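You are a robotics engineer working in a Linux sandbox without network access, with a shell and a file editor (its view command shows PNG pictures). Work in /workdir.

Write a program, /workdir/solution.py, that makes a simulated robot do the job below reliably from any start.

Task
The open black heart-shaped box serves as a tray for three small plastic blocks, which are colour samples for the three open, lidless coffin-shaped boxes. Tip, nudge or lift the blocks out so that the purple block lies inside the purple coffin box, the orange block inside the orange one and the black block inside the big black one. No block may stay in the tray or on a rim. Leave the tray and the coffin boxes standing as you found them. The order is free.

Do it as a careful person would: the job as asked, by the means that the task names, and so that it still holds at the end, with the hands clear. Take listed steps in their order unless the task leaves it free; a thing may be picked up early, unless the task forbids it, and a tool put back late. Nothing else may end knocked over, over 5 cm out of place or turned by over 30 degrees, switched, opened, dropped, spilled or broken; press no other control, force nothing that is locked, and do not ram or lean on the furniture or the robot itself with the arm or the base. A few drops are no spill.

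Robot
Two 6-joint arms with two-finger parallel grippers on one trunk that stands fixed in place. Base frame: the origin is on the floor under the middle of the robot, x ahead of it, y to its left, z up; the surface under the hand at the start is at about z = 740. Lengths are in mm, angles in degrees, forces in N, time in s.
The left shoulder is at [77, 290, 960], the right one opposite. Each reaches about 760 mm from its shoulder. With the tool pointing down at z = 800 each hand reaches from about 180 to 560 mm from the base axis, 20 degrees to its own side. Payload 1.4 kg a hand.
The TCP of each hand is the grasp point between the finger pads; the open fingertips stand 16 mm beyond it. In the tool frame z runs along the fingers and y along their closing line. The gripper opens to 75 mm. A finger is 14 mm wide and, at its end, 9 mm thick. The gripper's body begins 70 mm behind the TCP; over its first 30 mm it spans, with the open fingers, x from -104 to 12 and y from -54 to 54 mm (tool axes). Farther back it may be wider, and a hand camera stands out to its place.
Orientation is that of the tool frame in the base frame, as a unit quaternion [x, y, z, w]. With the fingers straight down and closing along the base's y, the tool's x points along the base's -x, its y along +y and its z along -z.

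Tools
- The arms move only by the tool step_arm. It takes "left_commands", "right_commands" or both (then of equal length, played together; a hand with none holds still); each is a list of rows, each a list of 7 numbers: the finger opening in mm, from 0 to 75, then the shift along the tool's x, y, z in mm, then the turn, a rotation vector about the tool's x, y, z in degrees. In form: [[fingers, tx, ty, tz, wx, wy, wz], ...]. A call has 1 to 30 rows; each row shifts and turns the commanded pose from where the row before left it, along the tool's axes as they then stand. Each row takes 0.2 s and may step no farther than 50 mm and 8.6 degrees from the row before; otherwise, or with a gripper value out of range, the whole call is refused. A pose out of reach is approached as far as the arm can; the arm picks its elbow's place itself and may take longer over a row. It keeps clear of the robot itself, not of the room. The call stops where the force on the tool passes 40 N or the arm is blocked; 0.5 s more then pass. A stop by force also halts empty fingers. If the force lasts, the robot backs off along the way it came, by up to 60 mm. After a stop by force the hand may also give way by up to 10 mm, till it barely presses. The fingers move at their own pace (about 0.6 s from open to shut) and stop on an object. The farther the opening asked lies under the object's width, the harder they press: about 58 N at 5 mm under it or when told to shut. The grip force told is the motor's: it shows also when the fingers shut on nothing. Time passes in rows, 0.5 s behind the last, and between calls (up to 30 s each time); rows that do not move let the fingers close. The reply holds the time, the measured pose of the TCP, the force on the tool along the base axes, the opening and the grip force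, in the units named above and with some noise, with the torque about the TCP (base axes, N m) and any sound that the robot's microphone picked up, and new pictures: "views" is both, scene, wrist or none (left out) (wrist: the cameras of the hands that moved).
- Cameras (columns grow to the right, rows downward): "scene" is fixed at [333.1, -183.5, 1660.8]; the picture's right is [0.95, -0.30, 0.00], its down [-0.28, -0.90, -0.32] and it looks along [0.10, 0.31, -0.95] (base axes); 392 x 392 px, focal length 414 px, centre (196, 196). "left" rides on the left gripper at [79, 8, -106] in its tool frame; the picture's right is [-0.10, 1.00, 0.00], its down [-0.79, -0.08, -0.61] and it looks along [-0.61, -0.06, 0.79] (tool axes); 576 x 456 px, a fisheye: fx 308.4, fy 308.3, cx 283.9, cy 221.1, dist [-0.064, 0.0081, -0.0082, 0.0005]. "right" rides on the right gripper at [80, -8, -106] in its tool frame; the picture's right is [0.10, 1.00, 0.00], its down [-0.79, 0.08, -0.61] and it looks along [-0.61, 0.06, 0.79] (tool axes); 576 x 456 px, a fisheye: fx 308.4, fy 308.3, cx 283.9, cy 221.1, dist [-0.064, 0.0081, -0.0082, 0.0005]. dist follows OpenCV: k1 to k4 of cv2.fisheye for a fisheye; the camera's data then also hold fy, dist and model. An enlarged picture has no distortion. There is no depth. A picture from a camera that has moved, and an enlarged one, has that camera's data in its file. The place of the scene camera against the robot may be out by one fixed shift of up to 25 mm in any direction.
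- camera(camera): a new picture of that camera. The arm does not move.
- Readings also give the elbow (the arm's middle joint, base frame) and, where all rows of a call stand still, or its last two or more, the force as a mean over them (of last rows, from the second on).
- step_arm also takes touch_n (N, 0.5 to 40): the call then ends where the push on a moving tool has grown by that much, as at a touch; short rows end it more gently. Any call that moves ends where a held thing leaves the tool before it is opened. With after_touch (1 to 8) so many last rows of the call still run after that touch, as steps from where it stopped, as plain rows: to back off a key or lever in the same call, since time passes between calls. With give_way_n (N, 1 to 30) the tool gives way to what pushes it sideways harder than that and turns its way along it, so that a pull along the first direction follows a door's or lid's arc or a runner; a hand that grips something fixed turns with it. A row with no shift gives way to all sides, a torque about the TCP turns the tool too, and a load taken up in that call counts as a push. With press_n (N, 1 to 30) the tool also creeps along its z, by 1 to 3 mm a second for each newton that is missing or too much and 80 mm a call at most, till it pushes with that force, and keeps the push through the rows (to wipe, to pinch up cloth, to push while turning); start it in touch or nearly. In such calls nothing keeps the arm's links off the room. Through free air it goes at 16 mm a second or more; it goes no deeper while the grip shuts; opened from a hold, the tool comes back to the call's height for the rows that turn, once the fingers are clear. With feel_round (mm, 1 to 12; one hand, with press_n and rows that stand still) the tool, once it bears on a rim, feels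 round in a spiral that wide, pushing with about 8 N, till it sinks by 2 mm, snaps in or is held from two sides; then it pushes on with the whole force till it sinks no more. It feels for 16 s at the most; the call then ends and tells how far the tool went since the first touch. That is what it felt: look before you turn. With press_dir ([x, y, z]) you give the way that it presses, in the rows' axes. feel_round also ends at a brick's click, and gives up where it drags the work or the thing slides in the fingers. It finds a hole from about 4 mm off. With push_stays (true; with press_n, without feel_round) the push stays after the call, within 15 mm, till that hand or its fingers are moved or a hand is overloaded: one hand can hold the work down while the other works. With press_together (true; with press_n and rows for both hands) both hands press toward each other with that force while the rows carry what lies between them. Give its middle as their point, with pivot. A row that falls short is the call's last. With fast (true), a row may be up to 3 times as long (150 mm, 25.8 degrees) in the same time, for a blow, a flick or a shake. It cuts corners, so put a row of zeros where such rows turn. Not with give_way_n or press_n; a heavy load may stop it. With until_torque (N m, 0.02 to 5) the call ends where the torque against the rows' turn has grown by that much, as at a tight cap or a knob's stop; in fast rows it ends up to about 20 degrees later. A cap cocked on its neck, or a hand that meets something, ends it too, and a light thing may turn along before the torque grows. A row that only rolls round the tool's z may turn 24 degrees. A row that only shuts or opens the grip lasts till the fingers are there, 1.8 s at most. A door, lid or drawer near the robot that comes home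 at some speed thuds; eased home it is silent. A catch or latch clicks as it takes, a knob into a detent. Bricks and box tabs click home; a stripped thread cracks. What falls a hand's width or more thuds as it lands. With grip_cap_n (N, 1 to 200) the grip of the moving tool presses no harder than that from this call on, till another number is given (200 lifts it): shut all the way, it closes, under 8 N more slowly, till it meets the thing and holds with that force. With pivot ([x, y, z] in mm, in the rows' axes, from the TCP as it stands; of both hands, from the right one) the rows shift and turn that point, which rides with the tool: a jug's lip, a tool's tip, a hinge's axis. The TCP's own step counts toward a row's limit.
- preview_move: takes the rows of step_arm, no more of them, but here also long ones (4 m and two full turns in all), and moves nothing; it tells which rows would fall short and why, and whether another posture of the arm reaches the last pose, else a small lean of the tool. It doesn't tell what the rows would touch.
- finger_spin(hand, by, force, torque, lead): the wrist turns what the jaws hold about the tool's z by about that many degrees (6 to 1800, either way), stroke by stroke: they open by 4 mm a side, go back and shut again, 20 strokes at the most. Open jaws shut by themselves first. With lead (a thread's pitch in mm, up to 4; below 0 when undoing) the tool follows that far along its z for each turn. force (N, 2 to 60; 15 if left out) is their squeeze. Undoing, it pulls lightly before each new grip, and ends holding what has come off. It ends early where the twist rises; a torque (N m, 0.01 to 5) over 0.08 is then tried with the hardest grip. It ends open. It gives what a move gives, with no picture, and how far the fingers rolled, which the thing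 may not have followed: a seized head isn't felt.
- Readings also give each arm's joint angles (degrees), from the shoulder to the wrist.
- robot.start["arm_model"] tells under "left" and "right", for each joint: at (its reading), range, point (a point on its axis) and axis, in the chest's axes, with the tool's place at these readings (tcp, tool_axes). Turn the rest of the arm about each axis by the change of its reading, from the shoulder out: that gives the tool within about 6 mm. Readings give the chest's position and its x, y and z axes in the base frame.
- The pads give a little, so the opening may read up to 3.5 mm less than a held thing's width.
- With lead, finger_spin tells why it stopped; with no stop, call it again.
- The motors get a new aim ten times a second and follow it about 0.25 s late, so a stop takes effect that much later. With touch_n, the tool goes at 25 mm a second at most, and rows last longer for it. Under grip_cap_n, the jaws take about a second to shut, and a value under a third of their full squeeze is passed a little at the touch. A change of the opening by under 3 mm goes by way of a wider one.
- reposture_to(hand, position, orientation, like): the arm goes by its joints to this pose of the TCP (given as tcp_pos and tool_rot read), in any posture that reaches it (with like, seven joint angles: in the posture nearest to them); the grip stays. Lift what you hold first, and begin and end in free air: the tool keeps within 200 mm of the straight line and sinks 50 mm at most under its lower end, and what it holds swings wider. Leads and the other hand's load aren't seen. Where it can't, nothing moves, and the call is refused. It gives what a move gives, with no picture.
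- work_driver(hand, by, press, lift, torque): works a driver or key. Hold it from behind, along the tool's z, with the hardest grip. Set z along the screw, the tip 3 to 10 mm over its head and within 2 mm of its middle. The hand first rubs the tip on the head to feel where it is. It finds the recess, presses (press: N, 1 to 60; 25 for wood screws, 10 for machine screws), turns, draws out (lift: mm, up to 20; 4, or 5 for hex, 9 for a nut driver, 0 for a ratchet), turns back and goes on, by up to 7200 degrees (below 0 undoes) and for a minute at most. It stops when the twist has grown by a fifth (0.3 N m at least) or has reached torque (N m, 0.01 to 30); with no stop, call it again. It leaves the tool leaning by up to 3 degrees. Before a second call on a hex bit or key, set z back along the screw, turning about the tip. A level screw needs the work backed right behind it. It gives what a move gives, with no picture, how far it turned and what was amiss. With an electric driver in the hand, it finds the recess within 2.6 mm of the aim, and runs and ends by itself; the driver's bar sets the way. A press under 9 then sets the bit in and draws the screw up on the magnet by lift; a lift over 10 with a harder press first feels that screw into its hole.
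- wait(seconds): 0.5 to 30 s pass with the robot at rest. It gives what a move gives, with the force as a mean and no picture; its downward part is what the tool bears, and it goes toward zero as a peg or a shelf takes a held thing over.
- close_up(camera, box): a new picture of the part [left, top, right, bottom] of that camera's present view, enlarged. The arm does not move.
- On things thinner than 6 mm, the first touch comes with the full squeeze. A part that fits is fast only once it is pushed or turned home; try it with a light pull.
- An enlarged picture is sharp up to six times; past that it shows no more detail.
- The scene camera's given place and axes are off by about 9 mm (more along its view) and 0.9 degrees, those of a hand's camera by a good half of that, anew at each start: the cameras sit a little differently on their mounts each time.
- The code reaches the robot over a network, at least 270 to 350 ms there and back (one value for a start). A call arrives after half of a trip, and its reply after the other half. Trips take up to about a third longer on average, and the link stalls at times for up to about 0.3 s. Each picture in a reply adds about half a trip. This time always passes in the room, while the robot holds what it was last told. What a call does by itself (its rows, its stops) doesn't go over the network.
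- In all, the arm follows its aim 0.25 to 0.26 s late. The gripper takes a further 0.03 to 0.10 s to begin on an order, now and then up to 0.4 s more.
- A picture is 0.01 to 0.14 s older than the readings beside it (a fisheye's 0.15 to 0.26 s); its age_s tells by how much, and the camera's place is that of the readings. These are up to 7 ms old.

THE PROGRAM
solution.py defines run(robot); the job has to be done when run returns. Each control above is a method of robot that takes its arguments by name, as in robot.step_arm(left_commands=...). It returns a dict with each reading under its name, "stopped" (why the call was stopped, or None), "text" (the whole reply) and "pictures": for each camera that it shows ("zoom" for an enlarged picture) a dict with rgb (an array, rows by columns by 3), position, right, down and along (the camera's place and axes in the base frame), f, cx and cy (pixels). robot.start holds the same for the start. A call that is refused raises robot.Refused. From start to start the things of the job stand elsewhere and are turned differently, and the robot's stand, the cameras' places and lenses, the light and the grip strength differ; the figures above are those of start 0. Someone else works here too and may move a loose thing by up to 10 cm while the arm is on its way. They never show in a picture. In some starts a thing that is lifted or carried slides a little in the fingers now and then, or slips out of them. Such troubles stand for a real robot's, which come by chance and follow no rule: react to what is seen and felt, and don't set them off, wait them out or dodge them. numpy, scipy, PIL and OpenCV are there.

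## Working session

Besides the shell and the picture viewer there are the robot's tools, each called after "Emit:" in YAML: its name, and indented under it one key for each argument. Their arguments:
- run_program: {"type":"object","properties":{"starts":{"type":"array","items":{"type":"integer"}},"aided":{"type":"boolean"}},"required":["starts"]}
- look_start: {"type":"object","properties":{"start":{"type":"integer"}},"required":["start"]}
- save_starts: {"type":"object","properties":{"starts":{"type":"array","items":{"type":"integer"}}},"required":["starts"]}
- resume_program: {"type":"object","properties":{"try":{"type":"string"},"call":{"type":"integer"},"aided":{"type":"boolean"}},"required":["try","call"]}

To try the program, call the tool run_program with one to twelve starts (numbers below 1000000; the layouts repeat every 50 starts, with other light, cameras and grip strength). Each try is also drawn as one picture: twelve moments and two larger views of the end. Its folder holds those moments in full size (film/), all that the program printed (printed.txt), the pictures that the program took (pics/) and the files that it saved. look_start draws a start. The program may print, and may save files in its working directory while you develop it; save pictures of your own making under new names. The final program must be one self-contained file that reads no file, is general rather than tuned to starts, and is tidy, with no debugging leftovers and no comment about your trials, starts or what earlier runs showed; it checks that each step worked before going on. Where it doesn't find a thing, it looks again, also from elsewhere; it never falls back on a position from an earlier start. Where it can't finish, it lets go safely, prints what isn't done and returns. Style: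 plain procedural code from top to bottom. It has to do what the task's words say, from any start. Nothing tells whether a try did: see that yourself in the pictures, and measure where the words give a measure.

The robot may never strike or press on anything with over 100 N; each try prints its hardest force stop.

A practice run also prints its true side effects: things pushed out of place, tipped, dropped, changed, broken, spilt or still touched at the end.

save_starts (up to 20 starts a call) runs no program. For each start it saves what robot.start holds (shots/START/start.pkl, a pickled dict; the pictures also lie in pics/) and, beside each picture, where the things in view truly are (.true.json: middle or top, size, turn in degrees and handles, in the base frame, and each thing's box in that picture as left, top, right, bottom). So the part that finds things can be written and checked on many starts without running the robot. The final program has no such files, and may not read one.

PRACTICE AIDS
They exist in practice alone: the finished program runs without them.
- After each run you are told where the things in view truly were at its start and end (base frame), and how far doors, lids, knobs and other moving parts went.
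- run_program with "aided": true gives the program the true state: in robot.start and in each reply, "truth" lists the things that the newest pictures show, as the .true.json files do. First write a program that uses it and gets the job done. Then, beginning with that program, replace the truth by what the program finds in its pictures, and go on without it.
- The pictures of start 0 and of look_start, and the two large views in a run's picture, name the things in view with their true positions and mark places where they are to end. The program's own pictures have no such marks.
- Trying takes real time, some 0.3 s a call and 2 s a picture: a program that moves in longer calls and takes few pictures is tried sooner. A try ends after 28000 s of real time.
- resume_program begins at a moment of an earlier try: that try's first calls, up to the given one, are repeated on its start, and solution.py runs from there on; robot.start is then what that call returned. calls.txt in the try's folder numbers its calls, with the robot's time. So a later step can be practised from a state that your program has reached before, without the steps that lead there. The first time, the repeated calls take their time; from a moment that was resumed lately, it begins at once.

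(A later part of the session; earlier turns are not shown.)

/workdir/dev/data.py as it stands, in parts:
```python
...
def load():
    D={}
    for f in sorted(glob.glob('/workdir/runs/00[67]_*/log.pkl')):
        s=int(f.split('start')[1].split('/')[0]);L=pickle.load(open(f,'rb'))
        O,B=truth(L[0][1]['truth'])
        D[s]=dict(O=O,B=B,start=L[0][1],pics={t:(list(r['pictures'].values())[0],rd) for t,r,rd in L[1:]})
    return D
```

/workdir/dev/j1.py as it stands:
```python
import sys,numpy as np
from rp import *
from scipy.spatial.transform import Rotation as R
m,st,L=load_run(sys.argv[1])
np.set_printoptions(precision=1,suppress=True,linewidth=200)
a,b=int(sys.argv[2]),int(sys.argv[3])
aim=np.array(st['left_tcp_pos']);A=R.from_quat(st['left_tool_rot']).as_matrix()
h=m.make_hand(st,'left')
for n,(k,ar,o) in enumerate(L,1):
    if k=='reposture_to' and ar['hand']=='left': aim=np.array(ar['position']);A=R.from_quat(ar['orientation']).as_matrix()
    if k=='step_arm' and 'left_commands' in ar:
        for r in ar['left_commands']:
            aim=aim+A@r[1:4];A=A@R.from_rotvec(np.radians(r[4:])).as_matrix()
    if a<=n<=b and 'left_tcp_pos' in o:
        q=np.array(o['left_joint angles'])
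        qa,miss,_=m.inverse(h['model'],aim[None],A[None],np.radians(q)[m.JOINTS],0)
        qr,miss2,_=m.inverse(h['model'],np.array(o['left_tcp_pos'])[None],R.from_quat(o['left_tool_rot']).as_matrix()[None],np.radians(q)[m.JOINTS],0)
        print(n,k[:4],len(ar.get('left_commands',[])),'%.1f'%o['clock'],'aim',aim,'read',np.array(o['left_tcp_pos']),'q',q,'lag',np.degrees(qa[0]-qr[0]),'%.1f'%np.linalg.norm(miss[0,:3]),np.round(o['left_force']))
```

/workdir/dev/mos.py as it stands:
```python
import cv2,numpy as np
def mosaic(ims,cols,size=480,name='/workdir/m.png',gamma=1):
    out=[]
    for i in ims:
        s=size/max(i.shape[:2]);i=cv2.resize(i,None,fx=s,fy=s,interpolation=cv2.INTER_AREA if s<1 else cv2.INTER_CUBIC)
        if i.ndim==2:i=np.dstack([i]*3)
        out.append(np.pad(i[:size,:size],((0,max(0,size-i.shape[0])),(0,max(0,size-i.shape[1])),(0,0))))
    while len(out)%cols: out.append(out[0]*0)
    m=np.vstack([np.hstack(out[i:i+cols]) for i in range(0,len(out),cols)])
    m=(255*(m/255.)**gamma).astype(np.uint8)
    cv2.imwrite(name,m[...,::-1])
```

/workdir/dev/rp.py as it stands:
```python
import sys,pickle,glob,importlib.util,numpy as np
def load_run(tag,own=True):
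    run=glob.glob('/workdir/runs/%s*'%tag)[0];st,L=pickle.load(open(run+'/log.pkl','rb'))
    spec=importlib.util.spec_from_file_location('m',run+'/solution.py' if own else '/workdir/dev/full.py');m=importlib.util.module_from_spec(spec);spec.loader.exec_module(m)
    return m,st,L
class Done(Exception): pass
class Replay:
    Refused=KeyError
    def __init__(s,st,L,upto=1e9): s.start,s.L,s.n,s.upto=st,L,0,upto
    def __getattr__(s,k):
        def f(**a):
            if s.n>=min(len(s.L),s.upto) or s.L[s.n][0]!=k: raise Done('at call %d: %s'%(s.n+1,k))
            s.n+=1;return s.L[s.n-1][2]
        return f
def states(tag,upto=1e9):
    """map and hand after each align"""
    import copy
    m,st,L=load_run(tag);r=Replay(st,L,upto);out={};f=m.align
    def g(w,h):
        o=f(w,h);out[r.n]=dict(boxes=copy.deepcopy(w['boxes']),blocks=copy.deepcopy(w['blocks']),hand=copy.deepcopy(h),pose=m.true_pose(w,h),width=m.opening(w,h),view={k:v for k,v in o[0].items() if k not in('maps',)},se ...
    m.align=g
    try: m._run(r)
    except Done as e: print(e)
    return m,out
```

Emit:
run_program:
  starts: [50,58,62,64,83,55]

```text
start 50: the program ran to its end; ended at 313 s after 104 calls; force stops 0; side effects: none; picture: runs/014_start50/film.png
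truly, at the start (base frame, mm): broken-off print support middle [488.0, 49.0, 748.0], turned -45.0 degrees; coffin box middle [620.0, -65.0, 759.0], turned 49.0 degrees; broken-off print support middle [523.0, 42.0, 748.0], turned -45.0 degrees; small coffin box middle [588.0, 123.0, 755.0], turned -135.0 degrees; broken-off print support middle [495.0, 14.0, 748.0], turned -45.0 degrees; small coffin box middle [371.0, -61.0, 755.0], turned 31.0 degrees; heart box middle [496.0, 43.0, 761.0], turned -135.0 degrees; tuck of the large white mailer box middle [551.0, -196.0, 806.0], turned to 86.0 degrees (shut 0.0, open 90.0); right dust flap of the large white mailer box middle [467.0, -364.0, 844.0], turned to 125.0 degrees (shut 0.0, open 200.0); lid of the large white mailer box middle [554.0, -256.0, 817.0], turned to 192.4 degrees (shut 0.0, open 205.0); steel rod middle [563.0, -142.0, 744.0], turned -135.0 degrees; sticky note pack middle [676.0, 167.0, 744.0], turned -135.0 degrees; ghost earrings on card middle [692.0, 218.0, 747.0], turned -135.0 degrees; small coffin box lid middle [128.0, -407.0, 745.0], turned -135.0 degrees; skull charm middle [711.0, 116.0, 743.0], turned -135.0 degrees
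truly, at the end (base frame, mm): broken-off print support middle [615.0, -58.0, 748.0], turned -33.0 degrees; coffin box middle [620.0, -65.0, 759.0], turned 49.0 degrees; broken-off print support middle [601.0, 113.0, 748.0], turned -40.0 degrees; small coffin box middle [588.0, 123.0, 755.0], turned -135.0 degrees; broken-off print support middle [363.0, -49.0, 748.0], turned -59.0 degrees; small coffin box middle [371.0, -61.0, 755.0], turned 31.0 degrees; right dust flap of the large white mailer box middle [467.0, -364.0, 844.0], turned to 125.0 degrees (shut 0.0, open 200.0); right dust flap of the brown mailer box middle [412.0, -547.0, 810.0], turned to 96.0 degrees (shut 0.0, open 200.0); lid of the large white mailer box middle [554.0, -256.0, 817.0], turned to 192.4 degrees (shut 0.0, open 205.0); tuck of the brown mailer box middle [503.0, -551.0, 884.0], turned to 78.0 degrees (shut 0.0, open 90.0); power key of the postal scale middle [261.0, -537.0, 759.0], slid to -0.0 (shut 0.0, open 2.0); large white mailer box middle [559.0, -361.0, 794.0], turned -177.0 degrees; small coffin box lid middle [128.0, -407.0, 745.0], turned -135.0 degrees; tuck of the large white mailer box middle [551.0, -196.0, 806.0], turned to 86.0 degrees (shut 0.0, open 90.0); lid of the brown mailer box middle [496.0, -558.0, 834.0], turned to 104.0 degrees (shut 0.0, open 205.0); gridded measuring board middle [551.0, -317.0, 752.0], turned -130.0 degrees
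truly, parts that move: tuck of the large white mailer box turns from 0 (shut) to 90 (open) degrees: 86 at the start, 86 to 86 on the way, 86 at the end; right dust flap of the large white mailer box turns from 0 (shut) to 200 (open) degrees: 125 at the start, 125 to 125 on the way, 125 at the end; lid of the large white mailer box turns from 0 (shut) to 205 (open) degrees: 192.4 at the start, 192.4 to 192.4 on the way, 192.4 at the end; right dust flap of the brown mailer box turns from 0 (shut) to 200 (open) degrees: 96 at the start, 96 to 96 on the way, 96 at the end; tuck of the brown mailer box turns from 0 (shut) to 90 (open) degrees: 78 at the start, 78 to 78 on the way, 78 at the end; power key of the postal scale slides from 0 (shut) to 2 (open) mm: -0 at the start, -0 to -0 on the way, -0 at the end; lid of the brown mailer box turns from 0 (shut) to 205 (open) degrees: 104 at the start, 104 to 104 on the way, 104 at the end; pill case lid turns from 0 (shut) to 115 (open) degrees: -0 at the start, -0 to -0 on the way, -0 at the end
The purple block is seen in its coffin box.
The orange block is seen in its coffin box.
The black block is seen in its coffin box.
fails: ["lower FAILED ['black'] 0.5s"]

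start 58: the program ran to its end; ended at 327 s after 108 calls; force stops 0; side effects: none; picture: runs/014_start58/film.png
truly, at the start (base frame, mm): broken-off print support middle [559.0, 49.0, 748.0], turned -45.0 degrees; coffin box middle [660.0, -54.0, 759.0], turned -45.0 degrees; broken-off print support middle [594.0, 42.0, 748.0], turned -45.0 degrees; small coffin box middle [674.0, 108.0, 755.0], turned -147.0 degrees; broken-off print support middle [566.0, 14.0, 748.0], turned -45.0 degrees; small coffin box middle [471.0, -39.0, 755.0], turned 40.0 degrees; right dust flap of the large white mailer box middle [538.0, -364.0, 844.0], turned to 125.0 degrees (shut 0.0, open 200.0); tuck of the large white mailer box middle [621.0, -196.0, 806.0], turned to 86.0 degrees (shut 0.0, open 90.0); lid of the large white mailer box middle [624.0, -256.0, 817.0], turned to 192.4 degrees (shut 0.0, open 205.0); small coffin box lid middle [199.0, -407.0, 745.0], turned -135.0 degrees; heart box middle [567.0, 43.0, 761.0], turned -135.0 degrees; steel rod middle [634.0, -142.0, 744.0], turned -135.0 degrees
truly, at the end (base frame, mm): broken-off print support middle [672.0, -48.0, 756.0], turned 89.0 degrees; coffin box middle [660.0, -54.0, 759.0], turned -45.0 degrees; broken-off print support middle [683.0, 101.0, 756.0], turned -109.0 degrees; small coffin box middle [674.0, 108.0, 755.0], turned -147.0 degrees; broken-off print support middle [460.0, -28.0, 748.0], turned -51.0 degrees; small coffin box middle [471.0, -39.0, 755.0], turned 41.0 degrees; right dust flap of the large white mailer box middle [538.0, -364.0, 844.0], turned to 125.0 degrees (shut 0.0, open 200.0); small coffin box lid middle [199.0, -407.0, 745.0],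 turned -135.0 degrees; power key of the postal scale middle [332.0, -537.0, 759.0], slid to -0.0 (shut 0.0, open 2.0); right dust flap of the brown mailer box middle [483.0, -547.0, 810.0], turned to 96.0 degrees (shut 0.0, open 200.0); small coffin box lid middle [126.0, -480.0, 745.0], turned -135.0 degrees; tuck of the brown mailer box middle [574.0, -551.0, 884.0], turned to 78.0 degrees (shut 0.0, open 90.0); lid of the large white mailer box middle [624.0, -256.0, 817.0], turned to 192.4 degrees (shut 0.0, open 205.0); lid of the brown mailer box middle [567.0, -558.0, 834.0], turned to 104.0 degrees (shut 0.0, open 205.0); postal scale tare button middle [254.0, -614.0, 759.0], slid to -0.0 (shut 0.0, open 2.0); large white mailer box middle [629.0, -361.0, 794.0], turned -177.0 degrees
truly, parts that move: right dust flap of the large white mailer box turns from 0 (shut) to 200 (open) degrees: 125 at the start, 125 to 125 on the way, 125 at the end; tuck of the large white mailer box turns from 0 (shut) to 90 (open) degrees: 86 at the start, 86 to 86 on the way, 86 at the end; lid of the large white mailer box turns from 0 (shut) to 205 (open) degrees: 192.4 at the start, 192.4 to 192.4 on the way, 192.4 at the end; power key of the postal scale slides from 0 (shut) to 2 (open) mm: -0 at the start, -0 to -0 on the way, -0 at the end; right dust flap of the brown mailer box turns from 0 (shut) to 200 (open) degrees: 96 at the start, 96 to 96 on the way, 96 at the end; tuck of the brown mailer box turns from 0 (shut) to 90 (open) degrees: 78 at the start, 78 to 78 on the way, 78 at the end; lid of the brown mailer box turns from 0 (shut) to 205 (open) degrees: 104 at the start, 104 to 104 on the way, 104 at the end; postal scale tare button slides from 0 (shut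) to 2 (open) mm: -0 at the start, -0 to -0 on the way, -0 at the end
The purple block is seen in its coffin box.
The orange block is seen in its coffin box.
The black block is seen in its coffin box.
fails: []

start 62: the program ran to its end; ended at 404 s after 127 calls; force stops 0; side effects: none; picture: runs/014_start62/film.png
truly, at the start (base frame, mm): broken-off print support middle [523.0, 14.0, 748.0], turned -45.0 degrees; coffin box middle [653.0, -71.0, 759.0], turned -135.0 degrees; broken-off print support middle [559.0, 7.0, 748.0], turned -45.0 degrees; small coffin box middle [642.0, 85.0, 755.0], turned 45.0 degrees; broken-off print support middle [530.0, -21.0, 748.0], turned -45.0 degrees; small coffin box middle [414.0, -64.0, 755.0], turned 134.0 degrees; heart box middle [531.0, 8.0, 761.0], turned -135.0 degrees; tuck of the large white mailer box middle [586.0, -232.0, 806.0], turned to 86.0 degrees (shut 0.0, open 90.0); right dust flap of the large white mailer box middle [502.0, -399.0, 844.0], turned to 125.0 degrees (shut 0.0, open 200.0); lid of the large white mailer box middle [589.0, -291.0, 817.0], turned to 192.4 degrees (shut 0.0, open 205.0); steel rod middle [599.0, -178.0, 744.0], turned -135.0 degrees
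truly, at the end (base frame, mm): broken-off print support middle [646.0, -50.0, 748.0], turned -44.0 degrees; coffin box middle [653.0, -71.0, 759.0], turned -135.0 degrees; broken-off print support middle [635.0, 89.0, 748.0], turned -41.0 degrees; small coffin box middle [642.0, 85.0, 755.0], turned 45.0 degrees; broken-off print support middle [403.0, -77.0, 748.0], turned -46.0 degrees; small coffin box middle [414.0, -64.0, 755.0], turned 134.0 degrees; right dust flap of the large white mailer box middle [502.0, -399.0, 844.0], turned to 125.0 degrees (shut 0.0, open 200.0); small coffin box lid middle [164.0, -442.0, 745.0], turned -135.0 degrees; lid of the large white mailer box middle [589.0, -291.0, 817.0], turned to 192.4 degrees (shut 0.0, open 205.0); right dust flap of the brown mailer box middle [447.0, -583.0, 810.0], turned to 96.0 degrees (shut 0.0, open 200.0); power key of the postal scale middle [296.0, -572.0, 759.0], slid to -0.0 (shut 0.0, open 2.0); tuck of the large white mailer box middle [586.0, -232.0, 806.0], turned to 86.0 degrees (shut 0.0, open 90.0); tuck of the brown mailer box middle [538.0, -586.0, 884.0], turned to 78.0 degrees (shut 0.0, open 90.0); large white mailer box middle [594.0, -397.0, 794.0], turned -177.0 degrees; gridded measuring board middle [587.0, -352.0, 752.0], turned -130.0 degrees; lid of the brown mailer box middle [532.0, -593.0, 834.0], turned to 104.0 degrees (shut 0.0, open 205.0)
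truly, parts that move: tuck of the large white mailer box turns from 0 (shut) to 90 (open) degrees: 86 at the start, 86 to 86 on the way, 86 at the end; right dust flap of the large white mailer box turns from 0 (shut) to 200 (open) degrees: 125 at the start, 125 to 125 on the way, 125 at the end; lid of the large white mailer box turns from 0 (shut) to 205 (open) degrees: 192.4 at the start, 192.4 to 192.4 on the way, 192.4 at the end; right dust flap of the brown mailer box turns from 0 (shut) to 200 (open) degrees: 96 at the start, 96 to 96 on the way, 96 at the end; power key of the postal scale slides from 0 (shut) to 2 (open) mm: -0 at the start, -0 to -0 on the way, -0 at the end; tuck of the brown mailer box turns from 0 (shut) to 90 (open) degrees: 78 at the start, 78 to 78 on the way, 78 at the end; lid of the brown mailer box turns from 0 (shut) to 205 (open) degrees: 104 at the start, 104 to 104 on the way, 104 at the end; pill case lid turns from 0 (shut) to 115 (open) degrees: -0 at the start, -0 to -0 on the way, -0 at the end
The purple block is seen in its coffin box.
The orange block is seen in its coffin box.
The black block is seen in its coffin box.
fails: ['pick FAILED black 11.4s', "transfer FAILED ['black'] 22.3"]

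start 64: the program ran to its end; ended at 314 s after 98 calls; force stops 0; side effects: none; picture: runs/014_start64/film.png
truly, at the start (base frame, mm): broken-off print support middle [488.0, -21.0, 748.0], turned -45.0 degrees; coffin box middle [589.0, -124.0, 759.0], turned -45.0 degrees; broken-off print support middle [523.0, -28.0, 748.0], turned -45.0 degrees; small coffin box middle [615.0, 36.0, 755.0], turned 41.0 degrees; broken-off print support middle [495.0, -57.0, 748.0], turned -45.0 degrees; small coffin box middle [330.0, -161.0, 755.0], turned 81.0 degrees; right dust flap of the large white mailer box middle [467.0, -434.0, 844.0], turned to 125.0 degrees (shut 0.0, open 200.0); tuck of the large white mailer box middle [551.0, -267.0, 806.0], turned to 86.0 degrees (shut 0.0, open 90.0); heart box middle [496.0, -28.0, 761.0], turned -135.0 degrees; lid of the large white mailer box middle [554.0, -327.0, 817.0], turned to 192.4 degrees (shut 0.0, open 205.0); steel rod middle [563.0, -213.0, 744.0], turned -135.0 degrees; large white mailer box middle [559.0, -432.0, 794.0], turned -177.0 degrees; gridded measuring board middle [551.0, -388.0, 752.0], turned -130.0 degrees; left dust flap of the large white mailer box middle [640.0, -426.0, 848.0], turned to 96.0 degrees (shut 0.0, open 200.0); small coffin box lid middle [128.0, -478.0, 745.0], turned -135.0 degrees; sticky note pack middle [676.0, 96.0, 744.0], turned -135.0 degrees
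truly, at the end (base frame, mm): broken-off print support middle [590.0, -126.0, 748.0], turned -95.0 degrees; coffin box middle [589.0, -124.0, 759.0], turned -45.0 degrees; broken-off print support middle [610.0, 51.0, 748.0], turned -65.0 degrees; small coffin box middle [615.0, 36.0, 755.0], turned 41.0 degrees; broken-off print support middle [314.0, -161.0, 748.0], turned -11.0 degrees; small coffin box middle [330.0, -161.0, 755.0], turned 81.0 degrees; right dust flap of the large white mailer box middle [467.0, -434.0, 844.0], turned to 125.0 degrees (shut 0.0, open 200.0); lid of the large white mailer box middle [554.0, -327.0, 817.0], turned to 192.4 degrees (shut 0.0, open 205.0); tuck of the large white mailer box middle [551.0, -267.0, 806.0], turned to 86.0 degrees (shut 0.0, open 90.0); large white mailer box middle [559.0, -432.0, 794.0], turned -177.0 degrees; gridded measuring board middle [551.0, -388.0, 752.0], turned -130.0 degrees; small coffin box lid middle [128.0, -478.0, 745.0], turned -135.0 degrees; right dust flap of the brown mailer box middle [412.0, -618.0, 810.0], turned to 96.0 degrees (shut 0.0, open 200.0); tuck of the brown mailer box middle [503.0, -622.0, 884.0], turned to 78.0 degrees (shut 0.0, open 90.0); left dust flap of the large white mailer box middle [640.0, -426.0, 848.0], turned to 96.0 degrees (shut 0.0, open 200.0); power key of the postal scale middle [261.0, -607.0, 759.0], slid to -0.0 (shut 0.0, open 2.0)
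truly, parts that move: right dust flap of the large white mailer box turns from 0 (shut) to 200 (open) degrees: 125 at the start, 125 to 125 on the way, 125 at the end; tuck of the large white mailer box turns from 0 (shut) to 90 (open) degrees: 86 at the start, 86 to 86 on the way, 86 at the end; lid of the large white mailer box turns from 0 (shut) to 205 (open) degrees: 192.4 at the start, 192.4 to 192.4 on the way, 192.4 at the end; left dust flap of the large white mailer box turns from 0 (shut) to 200 (open) degrees: 96 at the start, 96 to 96 on the way, 96 at the end; right dust flap of the brown mailer box turns from 0 (shut) to 200 (open) degrees: 96 at the start, 96 to 96 on the way, 96 at the end; tuck of the brown mailer box turns from 0 (shut) to 90 (open) degrees: 78 at the start, 78 to 78 on the way, 78 at the end; power key of the postal scale slides from 0 (shut) to 2 (open) mm: -0 at the start, -0 to -0 on the way, -0 at the end; pill case lid turns from 0 (shut) to 115 (open) degrees: -0 at the start, -0 to -0 on the way, -0 at the end
The purple block is seen in its coffin box.
The orange block is seen in its coffin box.
The black block is seen in its coffin box.
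fails: []

start 83: the program ran to its end; ended at 373 s after 117 calls; force stops 0; side effects: none; picture: runs/014_start83/film.png
truly, at the start (base frame, mm): broken-off print support middle [559.0, 50.0, 748.0], turned -45.0 degrees; coffin box middle [684.0, -58.0, 759.0], turned -131.0 degrees; broken-off print support middle [594.0, 43.0, 748.0], turned -45.0 degrees; small coffin box middle [652.0, 150.0, 755.0], turned -140.0 degrees; broken-off print support middle [566.0, 14.0, 748.0], turned -45.0 degrees; small coffin box middle [457.0, -56.0, 755.0], turned 138.0 degrees; heart box middle [567.0, 43.0, 761.0], turned -135.0 degrees; right dust flap of the large white mailer box middle [538.0, -363.0, 844.0], turned to 125.0 degrees (shut 0.0, open 200.0); tuck of the large white mailer box middle [621.0, -196.0, 806.0], turned to 86.0 degrees (shut 0.0, open 90.0); lid of the large white mailer box middle [624.0, -256.0, 817.0], turned to 192.4 degrees (shut 0.0, open 205.0); small coffin box lid middle [199.0, -407.0, 745.0], turned -135.0 degrees; steel rod middle [634.0, -142.0, 744.0], turned -135.0 degrees; gridded measuring board middle [622.0, -317.0, 752.0], turned -130.0 degrees; large white mailer box middle [629.0, -361.0, 794.0], turned -177.0 degrees
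truly, at the end (base frame, mm): broken-off print support middle [702.0, -50.0, 749.0], turned -45.0 degrees; coffin box middle [684.0, -58.0, 759.0], turned -131.0 degrees; broken-off print support middle [666.0, 141.0, 748.0], turned 10.0 degrees; small coffin box middle [652.0, 150.0, 755.0], turned -140.0 degrees; broken-off print support middle [443.0, -69.0, 748.0], turned -67.0 degrees; small coffin box middle [457.0, -56.0, 755.0], turned 138.0 degrees; right dust flap of the large white mailer box middle [538.0, -363.0, 844.0], turned to 125.0 degrees (shut 0.0, open 200.0); small coffin box lid middle [199.0, -407.0, 745.0], turned -135.0 degrees; power key of the postal scale middle [332.0, -537.0, 759.0], slid to -0.0 (shut 0.0, open 2.0); right dust flap of the brown mailer box middle [483.0, -547.0, 810.0], turned to 96.0 degrees (shut 0.0, open 200.0); tuck of the brown mailer box middle [574.0, -551.0, 884.0], turned to 78.0 degrees (shut 0.0, open 90.0); small coffin box lid middle [126.0, -480.0, 745.0], turned -135.0 degrees; lid of the large white mailer box middle [624.0, -256.0, 817.0], turned to 192.4 degrees (shut 0.0, open 205.0); lid of the brown mailer box middle [567.0, -558.0, 834.0], turned to 104.0 degrees (shut 0.0, open 205.0); postal scale tare button middle [254.0, -614.0, 759.0], slid to -0.0 (shut 0.0, open 2.0); large white mailer box middle [629.0, -361.0, 794.0], turned -177.0 degrees
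truly, parts that move: right dust flap of the large white mailer box turns from 0 (shut) to 200 (open) degrees: 125 at the start, 125 to 125 on the way, 125 at the end; tuck of the large white mailer box turns from 0 (shut) to 90 (open) degrees: 86 at the start, 86 to 86 on the way, 86 at the end; lid of the large white mailer box turns from 0 (shut) to 205 (open) degrees: 192.4 at the start, 192.4 to 192.4 on the way, 192.4 at the end; power key of the postal scale slides from 0 (shut) to 2 (open) mm: -0 at the start, -0 to -0 on the way, -0 at the end; right dust flap of the brown mailer box turns from 0 (shut) to 200 (open) degrees: 96 at the start, 96 to 96 on the way, 96 at the end; tuck of the brown mailer box turns from 0 (shut) to 90 (open) degrees: 78 at the start, 78 to 78 on the way, 78 at the end; lid of the brown mailer box turns from 0 (shut) to 205 (open) degrees: 104 at the start, 104 to 104 on the way, 104 at the end; postal scale tare button slides from 0 (shut) to 2 (open) mm: -0 at the start, -0 to -0 on the way, -0 at the end
The purple block is seen in its coffin box.
The orange block is seen in its coffin box.
The black block was let go inside its coffin box and is seen nowhere else.
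fails: ['pick FAILED orange 2.1s', "transfer FAILED ['orange'] 13."]

start 55: the program ran to its end; ended at 347 s after 102 calls; force stops 0; side effects: none; picture: runs/014_start55/film.png
truly, at the start (base frame, mm): broken-off print support middle [488.0, 49.0, 748.0], turned -45.0 degrees; coffin box middle [589.0, -54.0, 759.0], turned -45.0 degrees; broken-off print support middle [523.0, 42.0, 748.0], turned -45.0 degrees; small coffin box middle [619.0, 96.0, 755.0], turned -135.0 degrees; broken-off print support middle [495.0, 14.0, 748.0], turned -45.0 degrees; small coffin box middle [371.0, -59.0, 755.0], turned -86.0 degrees; tuck of the large white mailer box middle [551.0, -196.0, 806.0], turned to 86.0 degrees (shut 0.0, open 90.0); heart box middle [496.0, 43.0, 761.0], turned -135.0 degrees; right dust flap of the large white mailer box middle [467.0, -364.0, 844.0], turned to 125.0 degrees (shut 0.0, open 200.0); lid of the large white mailer box middle [554.0, -256.0, 817.0], turned to 192.4 degrees (shut 0.0, open 205.0); steel rod middle [563.0, -142.0, 744.0], turned -135.0 degrees; gridded measuring board middle [551.0, -317.0, 752.0], turned -130.0 degrees; large white mailer box middle [559.0, -361.0, 794.0], turned -177.0 degrees; small coffin box lid middle [128.0, -407.0, 745.0], turned -135.0 degrees; left dust flap of the large white mailer box middle [640.0, -355.0, 848.0], turned to 96.0 degrees (shut 0.0, open 200.0); sticky note pack middle [676.0, 167.0, 744.0], turned -135.0 degrees
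truly, at the end (base frame, mm): broken-off print support middle [603.0, -43.0, 748.0], turned -74.0 degrees; coffin box middle [589.0, -54.0, 759.0], turned -45.0 degrees; broken-off print support middle [638.0, 82.0, 748.0], turned -58.0 degrees; small coffin box middle [619.0, 96.0, 755.0], turned -135.0 degrees; broken-off print support middle [366.0, -61.0, 748.0], turned 8.0 degrees; small coffin box middle [371.0, -59.0, 755.0], turned -86.0 degrees; right dust flap of the large white mailer box middle [467.0, -364.0, 844.0], turned to 125.0 degrees (shut 0.0, open 200.0); right dust flap of the brown mailer box middle [412.0, -547.0, 810.0], turned to 96.0 degrees (shut 0.0, open 200.0); lid of the large white mailer box middle [554.0, -256.0, 817.0], turned to 192.4 degrees (shut 0.0, open 205.0); tuck of the brown mailer box middle [503.0, -551.0, 884.0], turned to 78.0 degrees (shut 0.0, open 90.0); power key of the postal scale middle [261.0, -537.0, 759.0], slid to -0.0 (shut 0.0, open 2.0); large white mailer box middle [559.0, -361.0, 794.0], turned -177.0 degrees; small coffin box lid middle [128.0, -407.0, 745.0], turned -135.0 degrees; tuck of the large white mailer box middle [551.0, -196.0, 806.0], turned to 86.0 degrees (shut 0.0, open 90.0); lid of the brown mailer box middle [496.0, -558.0, 834.0], turned to 104.0 degrees (shut 0.0, open 205.0); gridded measuring board middle [551.0, -317.0, 752.0], turned -130.0 degrees
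truly, parts that move: tuck of the large white mailer box turns from 0 (shut) to 90 (open) degrees: 86 at the start, 86 to 86 on the way, 86 at the end; right dust flap of the large white mailer box turns from 0 (shut) to 200 (open) degrees: 125 at the start, 125 to 125 on the way, 125 at the end; lid of the large white mailer box turns from 0 (shut) to 205 (open) degrees: 192.4 at the start, 192.4 to 192.4 on the way, 192.4 at the end; left dust flap of the large white mailer box turns from 0 (shut) to 200 (open) degrees: 96 at the start, 96 to 96 on the way, 96 at the end; right dust flap of the brown mailer box turns from 0 (shut) to 200 (open) degrees: 96 at the start, 96 to 96 on the way, 96 at the end; tuck of the brown mailer box turns from 0 (shut) to 90 (open) degrees: 78 at the start, 78 to 78 on the way, 78 at the end; power key of the postal scale slides from 0 (shut) to 2 (open) mm: -0 at the start, -0 to -0 on the way, -0 at the end; lid of the brown mailer box turns from 0 (shut) to 205 (open) degrees: 104 at the start, 104 to 104 on the way, 104 at the end
The purple block is seen in its coffin box.
The orange block is seen in its coffin box.
The black block is seen in its coffin box.
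fails: ['pick FAILED orange 2.0s', "transfer FAILED ['orange'] 11."]
```

```bash
cd /workdir; cat > dev/tr.sh <<'E'
#!/bin/sh
# brief trace
grep -v -e ' move  ' -e 'seek_box scene' -e set_fingers -e ' OK ' $(ls -d /workdir/runs/$1)/trace.txt | cut -c1-${2:-150} | sed -e 's/ [0-9.]*s$//' -e 's/  */ /g'
E
chmod +x dev/tr.sh; dev/tr.sh 014_start58; echo; dev/tr.sh 014_start50 | grep -B6 -A6 FAILED;  echo; grep -B12 -A12 'pick FAILED' runs/014_start62/trace.txt | grep -v 'seek_box scene' | cut -c1-150
```

```text
7|3 find_block purple near [559.3 27.7] 0.98 tray h10 z743 (586 26 132)
7|3 find_block orange near [559.3 27.7] 0.98 tray h10 z743 (557 -2 138)
7|3 find_block black near [559.3 27.7] 0.97 tray h10 z743 (550 34 132)
7|3 survey []
11|32 calibrate True [-0. -4.1 0.5] [ 0.2 -0.2 -0.1] f0.84
12|32 align l d[-10.8 -8.4 1. ] by[-10.8 -8.4 1. ] r[-1. 0.2 -2.8] at[548.7 18.1 902.1] | t0.72 b0.82 p0.90 o0.84 t0.72 b0.82 p0.90 o0.88 t0.
12|32 plan_grasp [576.4 32.2 763.2] [-48 26 4] w24 room 3.8 3.7 tip 1.0 held [-0.5 17.3] cost 0.2
12|32 plan_release [662.6 90.8 791.2] [-48 41 6] cost -2.7 fall 27
14|52 align l d[ -9.6 -12.2 0.8] by[ 1.1 -3.8 -0.2] r[-1.3 0.4 -2.6] at[570.7 33.9 821.9] | t0.81 p0.82 b0.31 o0.82
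15|52 find_block purple near [584.2 26.6] 0.98 tray h10 z743 (585 27 132)
15|52 plan_grasp [577.3 32.2 763.3] [-47 24 3] w25 room 4.0 3.4 tip 1.2 held [-1.8 17.7] cost 0.4
22|79 align l d[ -8.2 -10.5 0.2] by[ 1.5 1.7 -0.5] r[-1.2 0.5 -2.4] at[576.5 34.4 777.2] | t0.85 p0.81 b0.05 o0.78
30|95 align l d[ -7.5 -10.7 0.3] by[ 0.6 -0.3 0. ] r[-1.2 0.5 -2.4] at[578.2 30.8 763.9] | t0.85 p0.83 b0.00 o0.81
32|101 plan_release [662. 90.8 791.3] [-49 41 5] cost -2.7 fall 27
34|108 align l d[ -8.6 -11. 1. ] by[-1. -0.2 0.8] r[-0.9 0.1 -3.3] at[655.1 95.9 820.2] | p0.78 t0.76 o0.09 b0.85
34|108 plan_release [662.8 92.3 791.8] [-47 42 3] cost -3.1 fall 28
38|119 align l d[-8.1 -8.3 1.2] by[0.5 2.7 0.1] r[-0.9 0. -3. ] at[663.1 95.6 791.3] | p0.94 t0.71 o0.00 b0.86
44|134 plan_grasp [549.8 6.4 763.3] [-45 29 -5] w22 room 3.8 3.1 tip 1.0 held [-1.2 18. ] cost 1.3
44|134 plan_release [448.6 -39.3 786.5] [-53 17 1] cost -4.0 fall 19
48|152 align l d[-8.4 -9.8 1.2] by[-0.3 -1.5 0. ] r[-1.2 0.1 -2.3] at[542.7 14.5 821.1] | t0.87 o0.77 b0.55 p0.77
49|152 find_block orange near [555.7 -1.6] 0.97 tray h10 z743 (557 -1 138)
49|152 plan_grasp [550.1 7.2 762.9] [-50 27 -2] w20 room 2.5 2.4 tip 1.2 held [-2.9 18.1] cost 1.4
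53|172 align l d[-8.1 -9.6 0.5] by[ 0.3 0.1 -0.6] r[-1.3 0.3 -2.2] at[548.5 10.2 778.7] | t0.89 o0.78 b0.03 p0.84
57|180 align l d[ -7.8 -10.1 0.6] by[ 0.3 -0.5 0. ] r[-1.3 0.3 -2.2] at[549.4 7.2 763. ] | t0.87 o0.80 b0.00 p0.89
59|186 plan_release [447.9 -38.4 787.1] [-52 15 1] cost -4.3 fall 20
61|192 align l d[-10.1 -10.5 -0.8] by[-2.3 -0.4 -1.4] r[-1.3 0.9 -2.1] at[443.1 -35.7 814.7] | o0.75 t0.71 p0.88 b0.75 o0.75 t0.71 p0.88 b0.74
61|192 plan_release [447. -38.9 786.8] [-52 14 2] cost -4.6 fall 19
66|205 align l d[-10.4 -11.7 -1.4] by[-0.3 -1.2 -0.5] r[-1.2 0.8 -2.1] at[446.2 -39.7 783.8] | o0.79 t0.68 p0.72 b0.43
68|211 plan_grasp [549.3 31.3 763.9] [-48 20 1] w24 room 5.8 5.8 tip 2.8 held [ 8.2 13.9] cost -2.0
68|211 plan_release [637.4 -66.8 809.1] [-46 52 3] cost -0.3 fall 40
70|225 align l d[ -9.4 -12.2 0.9] by[ 1. -0.6 2.3] r[-1.5 0.5 -2.5] at[545.4 36. 822.6] | t0.88 o0.79 p0.84 b0.18
71|225 find_block black near [548.2 34.2] 0.91 tray h10 z743 (549 35 132)
71|225 plan_grasp [551.8 32.6 762.7] [-47 19 3] w26 room 5.5 5.3 tip 1.0 held [ 8.2 12.7] cost -1.9
79|252 align l d[ -8.1 -10.7 -0.3] by[ 1.3 1.5 -1.2] r[-1.5 0.7 -2.4] at[551.3 36. 776. ] | t0.87 o0.78 p0.83 b0.00
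87|268 align l d[ -8. -11.6 0.3] by[ 0.1 -0.9 0.6] r[-1.6 0.6 -2.4] at[551.9 31.1 762.7] | t0.89 o0.78 p0.85 b0.00
89|275 plan_release [643.9 -61.5 809.4] [-39 53 -0] cost -0.3 fall 41
92|285 align l d[-11.3 -9.4 -0.9] by[-3.2 2.2 -1.3] r[ 0.5 -0.5 -2.4] at[637.1 -56.5 821.3] | b0.71 t0.73 p0.52 o0.00 b0.71 t0.73 p0.52 o0.00 b0.45
92|285 plan_release [637.7 -66.1 809.9] [-40 53 2] cost -1.1 fall 41
97|298 align l d[-12. -10.1 -2. ] by[-0.7 -0.6 -1. ] r[ 0.4 -0.1 -3. ] at[637.7 -67.4 808.9] | b0.71 t0.79 p0.28 o0.00 b0.71 t0.79 p0.28 o0.00 b0.72
106|311 find_block purple near [666.5 91.4] 0.73 purple h26 z743 (676 85 42)
106|311 find_block purple near [561.6 29.5] 0.00 
106|311 find_block purple near [461.5 -51.7] 0.00 
106|311 find_block purple near [647.7 -68.3] 0.00 
108|311 find_block purple near [251.7 356.5] 0.00 
108|311 find_block purple near [602.1 -8.3] 0.00 
108|311 find_block orange near [461.5 -51.7] 0.98 orange h10 z743 (451 -40 126)
108|311 find_block black near [647.7 -68.3] 0.62 black h26 z743 (659 -63 120)
108|311 find_block black near [561.6 29.5] 0.20 tray h13 z743 (603 19 102)
108|311 find_block black near [666.5 91.4] 0.36 purple h13 z743 (634 127 30)
108|311 find_block black near [461.5 -51.7] 0.38 None h26 z770 (504 -89 0)
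108|311 find_block black near [251.7 356.5] 0.03 None h13 z740 (254 376 90)
108|311 find_block black near [602.1 -8.3] 0.07 tray h13 z743 (593 -7 48)
108|311 survey ['black', 'orange', 'purple']

73|232 align l d[-22.3 -22.4 -1.6] by[ 0.8 1.4 -0.1] r[-1.4 1.7 1.6] at[469.2 21.7 763.8] | t0.90 p0.87 b0.00 o0.85
75|239 plan_release [581.3 -77.3 780.3] [-43 40 2] cost -4.5 fall 11
79|250 align l d[-22.2 -20.9 -3.8] by[ 0.1 1.5 -2.1] r[-1.1 2.2 0.1] at[571.2 -68.1 817.8] | b0.82 t0.88 o0.00 p0.41
79|250 plan_release [580.2 -77.7 778.5] [-43 39 3] cost -5.4 fall 10
85|268 move FAIL [580.2 -77.7 778.5] n5 err[ 2.7 -1.3 7. ] 0.7deg F[-7. 4. 1.]
86|268 align l d[-22.8 -21.3 -2.9] by[-0.6 -0.4 0.8] r[-1.5 1.4 -0.5] at[582.3 -79.3 786.4] | b0.82 t0.80 o0.00 p0.00
86|268 lower FAILED ['black']
86|268 plan_release [577.9 -76.4 778.1] [-30 40 -0] cost -5.3 fall 9
90|279 align l d[-22.5 -20.6 -4.4] by[ 0.3 0.7 -1.4] r[-1.6 1.2 -0.4] at[566.6 -67.2 816. ] | b0.85 t0.79 o0.00 p0.85
90|279 plan_release [577.6 -75.3 779.6] [-31 40 0] cost -5.3 fall 11
94|290 align l d[-24.1 -22.5 -3. ] by[-1.6 -1.8 1.4] r[-1.1 1.7 0.4] at[575.8 -76.8 783. ] | b0.86 t0.86 o0.00 p0.24
104|304 find_block purple near [566.7 95.8] 0.98 purple h10 z743 (580 85 138)
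104|304 find_block orange near [351.7 -88.1] 0.98 orange h10 z743 (344 -77 120)

63|211 find_block black near [495.7  22.2] 0.92 tray h10 z743 (494 23 138) 1.2s
63|211 plan_grasp [497.   19.9 763.4] [-42 15 1] w26 room 6.7 6.7 tip 2.3 held [ 8.2 13.7] cost -3.2 8.1s
64|224 set_fingers 26 -> 26.0 0.0s
67|231 move  [491.6  24.  820. ] n3 err[0.4 0.9 0.7] 0.3deg F[-3.  1. -0.] 0.1s
72|244 move  [495.6  21.  778.4] n5 err[ 0.   0.1 -0.7] 0.1deg F[ 4. -3. -0.] 0.1s
73|244 align l d[-29.3  14.4  -3. ] by[ 0.6  1.6 -0.8] r[1.8 1.6 0.9] at[496.2  22.6 776.9] | t0.92 o0.94 b0.00 p0.93 0.6s
74|247 move  [495.6  21.  778.4] n1 err[-0.4  0.1 -1.2] 0.2deg F[ 2. -1. -1.] 0.0s
77|254 move  [497.1  19.9 763.4] n3 err[-0.6 -0.7 -1.1] 0.1deg F[ 7. -3. -1.] 0.0s
78|254 align l d[-28.2  16.   -3.1] by[ 1.1  1.5 -0.1] r[1.8 1.5 1.1] at[497.5  20.7 762.2] | t0.90 o0.91 b0.00 p0.93 0.6s
78|254 lower OK ['tray'] 1.3s
79|258 set_fingers 0 -> 0.2 0.0s
80|260 set_fingers 26 -> 26.0 0.0s
80|260 pick FAILED black 11.4s
80|260 transfer FAILED ['black'] 22.3s
81|263 move  [490.4  24.4 819.9] n1 err[ 0.5  0.1 -1.9] 0.4deg F[ 0.  1. -3.] 0.0s
88|268 find_block purple near [612.6  92.5] 0.91 purple h10 z743 (606 96 138) 3.1s
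88|268 find_block orange near [386.8 -55.2] 0.98 orange h10 z743 (376 -67 132) 3.1s
88|268 find_block black near [502.4  17.8] 0.94 tray h10 z743 (539 16 138) 3.4s
88|268 survey ['orange', 'purple'] 16.8s
88|268 plan_grasp [526.   22.  763.2] [-47 28 4] w25 room 2.0 1.7 tip 1.0 held [-4.5 19.9] cost 3.4 8.5s
88|268 plan_release [603.9 -32.  791.2] [-33 45 -3] cost -1.7 fall 29 2.6s
```

```bash
cd /workdir; for s in 83 55; do dev/tr.sh 014_start$s | grep -e find_block -e plan_grasp -e FAIL -e seek_box; echo; done
```

```text
7|3 find_block purple near [545. 44.3] 0.98 tray h10 z743 (572 44 138)
7|3 find_block orange near [545. 44.3] 0.99 tray h10 z743 (544 16 132)
7|3 find_block black near [545. 44.3] 0.97 tray h10 z743 (537 51 138)
12|31 plan_grasp [563.3 47.8 763.6] [-44 26 5] w25 room 4.6 4.5 tip 1.2 held [-0.8 17.9] cost -0.2
16|53 find_block purple near [571.4 44.2] 0.98 tray h10 z743 (572 45 138)
16|53 plan_grasp [562.9 47.9 763.3] [-42 26 4] w27 room 4.1 4.1 tip 1.1 held [-1.1 17.8] cost -0.0
40|124 plan_grasp [538.5 25.7 762.8] [-50 25 -2] w20 room 3.4 2.8 tip 1.1 held [-4.2 18.3] cost 0.9
43|139 find_block orange near [545.4 16.1] 0.00 tray h10 z743 (529 34 174)
43|139 pick FAILED orange
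43|139 transfer FAILED ['orange']
50|147 find_block purple near [630. 150.9] 0.82 purple h13 z743 (641 141 168)
50|147 find_block orange near [547. 44.6] 0.98 tray h10 z743 (546 15 138)
50|147 find_block black near [547. 44.6] 0.97 tray h10 z743 (538 51 138)
50|147 plan_grasp [537.2 51.3 762.3] [-44 16 1] w24 room 5.5 4.6 tip 1.2 held [ 3.1 14. ] cost -1.6
53|185 find_block black near [537.8 50.9] 0.92 tray h10 z743 (538 51 138)
53|185 plan_grasp [535.8 51.3 763. ] [-42 17 1] w24 room 4.7 4.6 tip 1.9 held [ 2.7 14.9] cost -1.8
71|243 move FAIL [632.1 -21.1 819. ] n5 err[-2.6 2.6 -6. ] 1.3deg F[-7. 3. 1.]
80|267 plan_grasp [536.9 23.7 763.1] [-39 25 -3] w20 room 3.2 3.0 tip 1.1 held [-4.3 18.6] cost 1.1
84|283 find_block orange near [544.9 15.1] 0.99 tray h10 z743 (544 16 138)
84|283 plan_grasp [537.4 23.2 763.1] [-41 26 -3] w20 room 3.1 3.0 tip 1.4 held [-2.8 18.1] cost 0.7
117|364 find_block purple near [630.1 151. ] 0.80 purple h13 z743 (641 141 168)
117|364 find_block orange near [435.4 -54.4] 0.96 orange h10 z743 (421 -66 114)
117|364 find_block black near [661.9 -56.5] 0.30 black h10 z743 (627 -34 30)
117|364 find_block black near [547.2 44.7] 0.25 tray h13 z743 (591 36 114)
117|364 find_block black near [630.1 151. ] 0.29 purple h26 z743 (597 187 144)
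117|364 find_block black near [435.4 -54.4] 0.39 orange h13 z743 (410 -53 36)

7|3 find_block purple near [490.3 43.1] 0.98 tray h10 z743 (517 43 138)
7|3 find_block orange near [490.3 43.1] 0.99 tray h10 z743 (489 14 138)
7|3 find_block black near [490.3 43.1] 0.97 tray h10 z743 (482 50 138)
12|31 plan_grasp [505.1 47.5 763.2] [-41 24 3] w27 room 3.9 3.8 tip 1.3 held [-2. 17.7] cost -0.1
15|52 find_block purple near [514.6 44.1] 0.98 tray h10 z743 (515 44 138)
15|52 plan_grasp [505.7 46.2 763.7] [-41 25 5] w29 room 4.6 4.4 tip 1.0 held [-1.2 18.2] cost 0.0
35|114 plan_grasp [480.4 22.9 762.9] [-47 26 -2] w20 room 2.8 2.6 tip 1.2 held [-3. 18.] cost 1.1
38|128 find_block orange near [487.1 14.6] 0.00 tray h10 z743 (470 33 174)
38|128 pick FAILED orange
38|128 transfer FAILED ['orange']
45|136 find_block purple near [612. 97.4] 0.99 purple h10 z743 (631 83 120)
45|136 find_block orange near [490.4 43.4] 0.99 tray h10 z743 (489 14 138)
45|136 find_block black near [490.4 43.4] 0.97 tray h10 z743 (482 50 138)
45|136 plan_grasp [482.5 49.2 763.4] [-54 12 -1] w31 room 6.6 6.5 tip 2.7 held [ 4.2 14.9] cost -2.6
48|173 find_block black near [480.4 50.2] 0.94 tray h10 z743 (480 50 138)
48|173 plan_grasp [478.3 52.5 761.7] [-51 8 0] w27 room 5.6 5.6 tip 1.7 held [-1.1 14. ] cost -3.0
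67|231 plan_grasp [482.3 24.8 762.8] [-40 26 -3] w20 room 3.3 3.0 tip 1.0 held [-4.6 18.6] cost 0.9
72|249 find_block orange near [491.1 17.3] 0.69 tray h26 z743 (482 25 84)
72|249 plan_grasp [480.4 27. 775.4] [-6 19 -2] w30 room 7.2 7.0 tip 14.0 held [ 4.3 19.1] cost -4.1
75|263 find_block orange near [482.1 24.7] 0.98 tray h10 z743 (490 16 138)
75|263 plan_grasp [482.2 24.7 763. ] [-39 25 -4] w20 room 2.8 2.9 tip 1.0 held [-3.8 18.4] cost 1.3
78|278 find_block orange near [490.2 16. ] 0.98 tray h10 z743 (490 16 138)
78|278 plan_grasp [483.4 24.2 762.5] [-42 24 -2] w20 room 2.6 1.9 tip 1.0 held [-3.6 17.5] cost 1.3
102|338 find_block purple near [612. 97.4] 0.99 purple h10 z743 (630 83 126)
102|338 find_block orange near [364.7 -58.7] 0.98 orange h10 z743 (360 -60 12)
102|338 find_block black near [579.4 -51.3] 0.93 black h10 z743 (593 -40 108)
```

```bash
cd /workdir/dev; cat > pv2.py <<'E'
import sys,pickle,glob,numpy as np
from mos import *
ims=[]
for spec in sys.argv[1:]:
    tag,ns=spec.split(':');run=glob.glob('/workdir/runs/%s'%tag)[0];st,L=pickle.load(open(run+'/log.pkl','rb'))
    for n in ns.split(','):
        crop=n.endswith('c');k,a,o=L[int(n.rstrip('c'))-1];im=list(o['pictures'].values())[0]['rgb']
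        ims.append(im[110:310,190:390] if crop else im)
mosaic(ims,min(len(ims),4),380,gamma=.8)
E
python pv2.py 014_start83:43,117 014_start55:38,72 014_start58:38c,97c,104,106;  OMP_NUM_THREADS=1 python j1.py 014_start50 78 94 | cut -d' ' -f1,3-
```

```text
Traceback (most recent call last):
  File "/workdir/dev/j1.py", line 16, in <module>
    qa,miss,_=m.inverse(h['model'],aim[None],A[None],np.radians(q)[m.JOINTS],0)
              ~~~~~~~~~^^^^^^^^^^^^^^^^^^^^^^^^^^^^^^^^^^^^^^^^^^^^^^^^^^^^^^^^
  File "/workdir/runs/014_start50/solution.py", line 524, in inverse
    low, high = np.radians(np.array(model["range"])[JOINTS].T + [margins, -margins])
                           ~~~~~~~~~~~~~~~~~~~~~~~~~~~~~~~~~~~^~~~~~~~~~~~~~~~~~~~~
ValueError: operands could not be broadcast together with shapes (2,6) (2,) 
```

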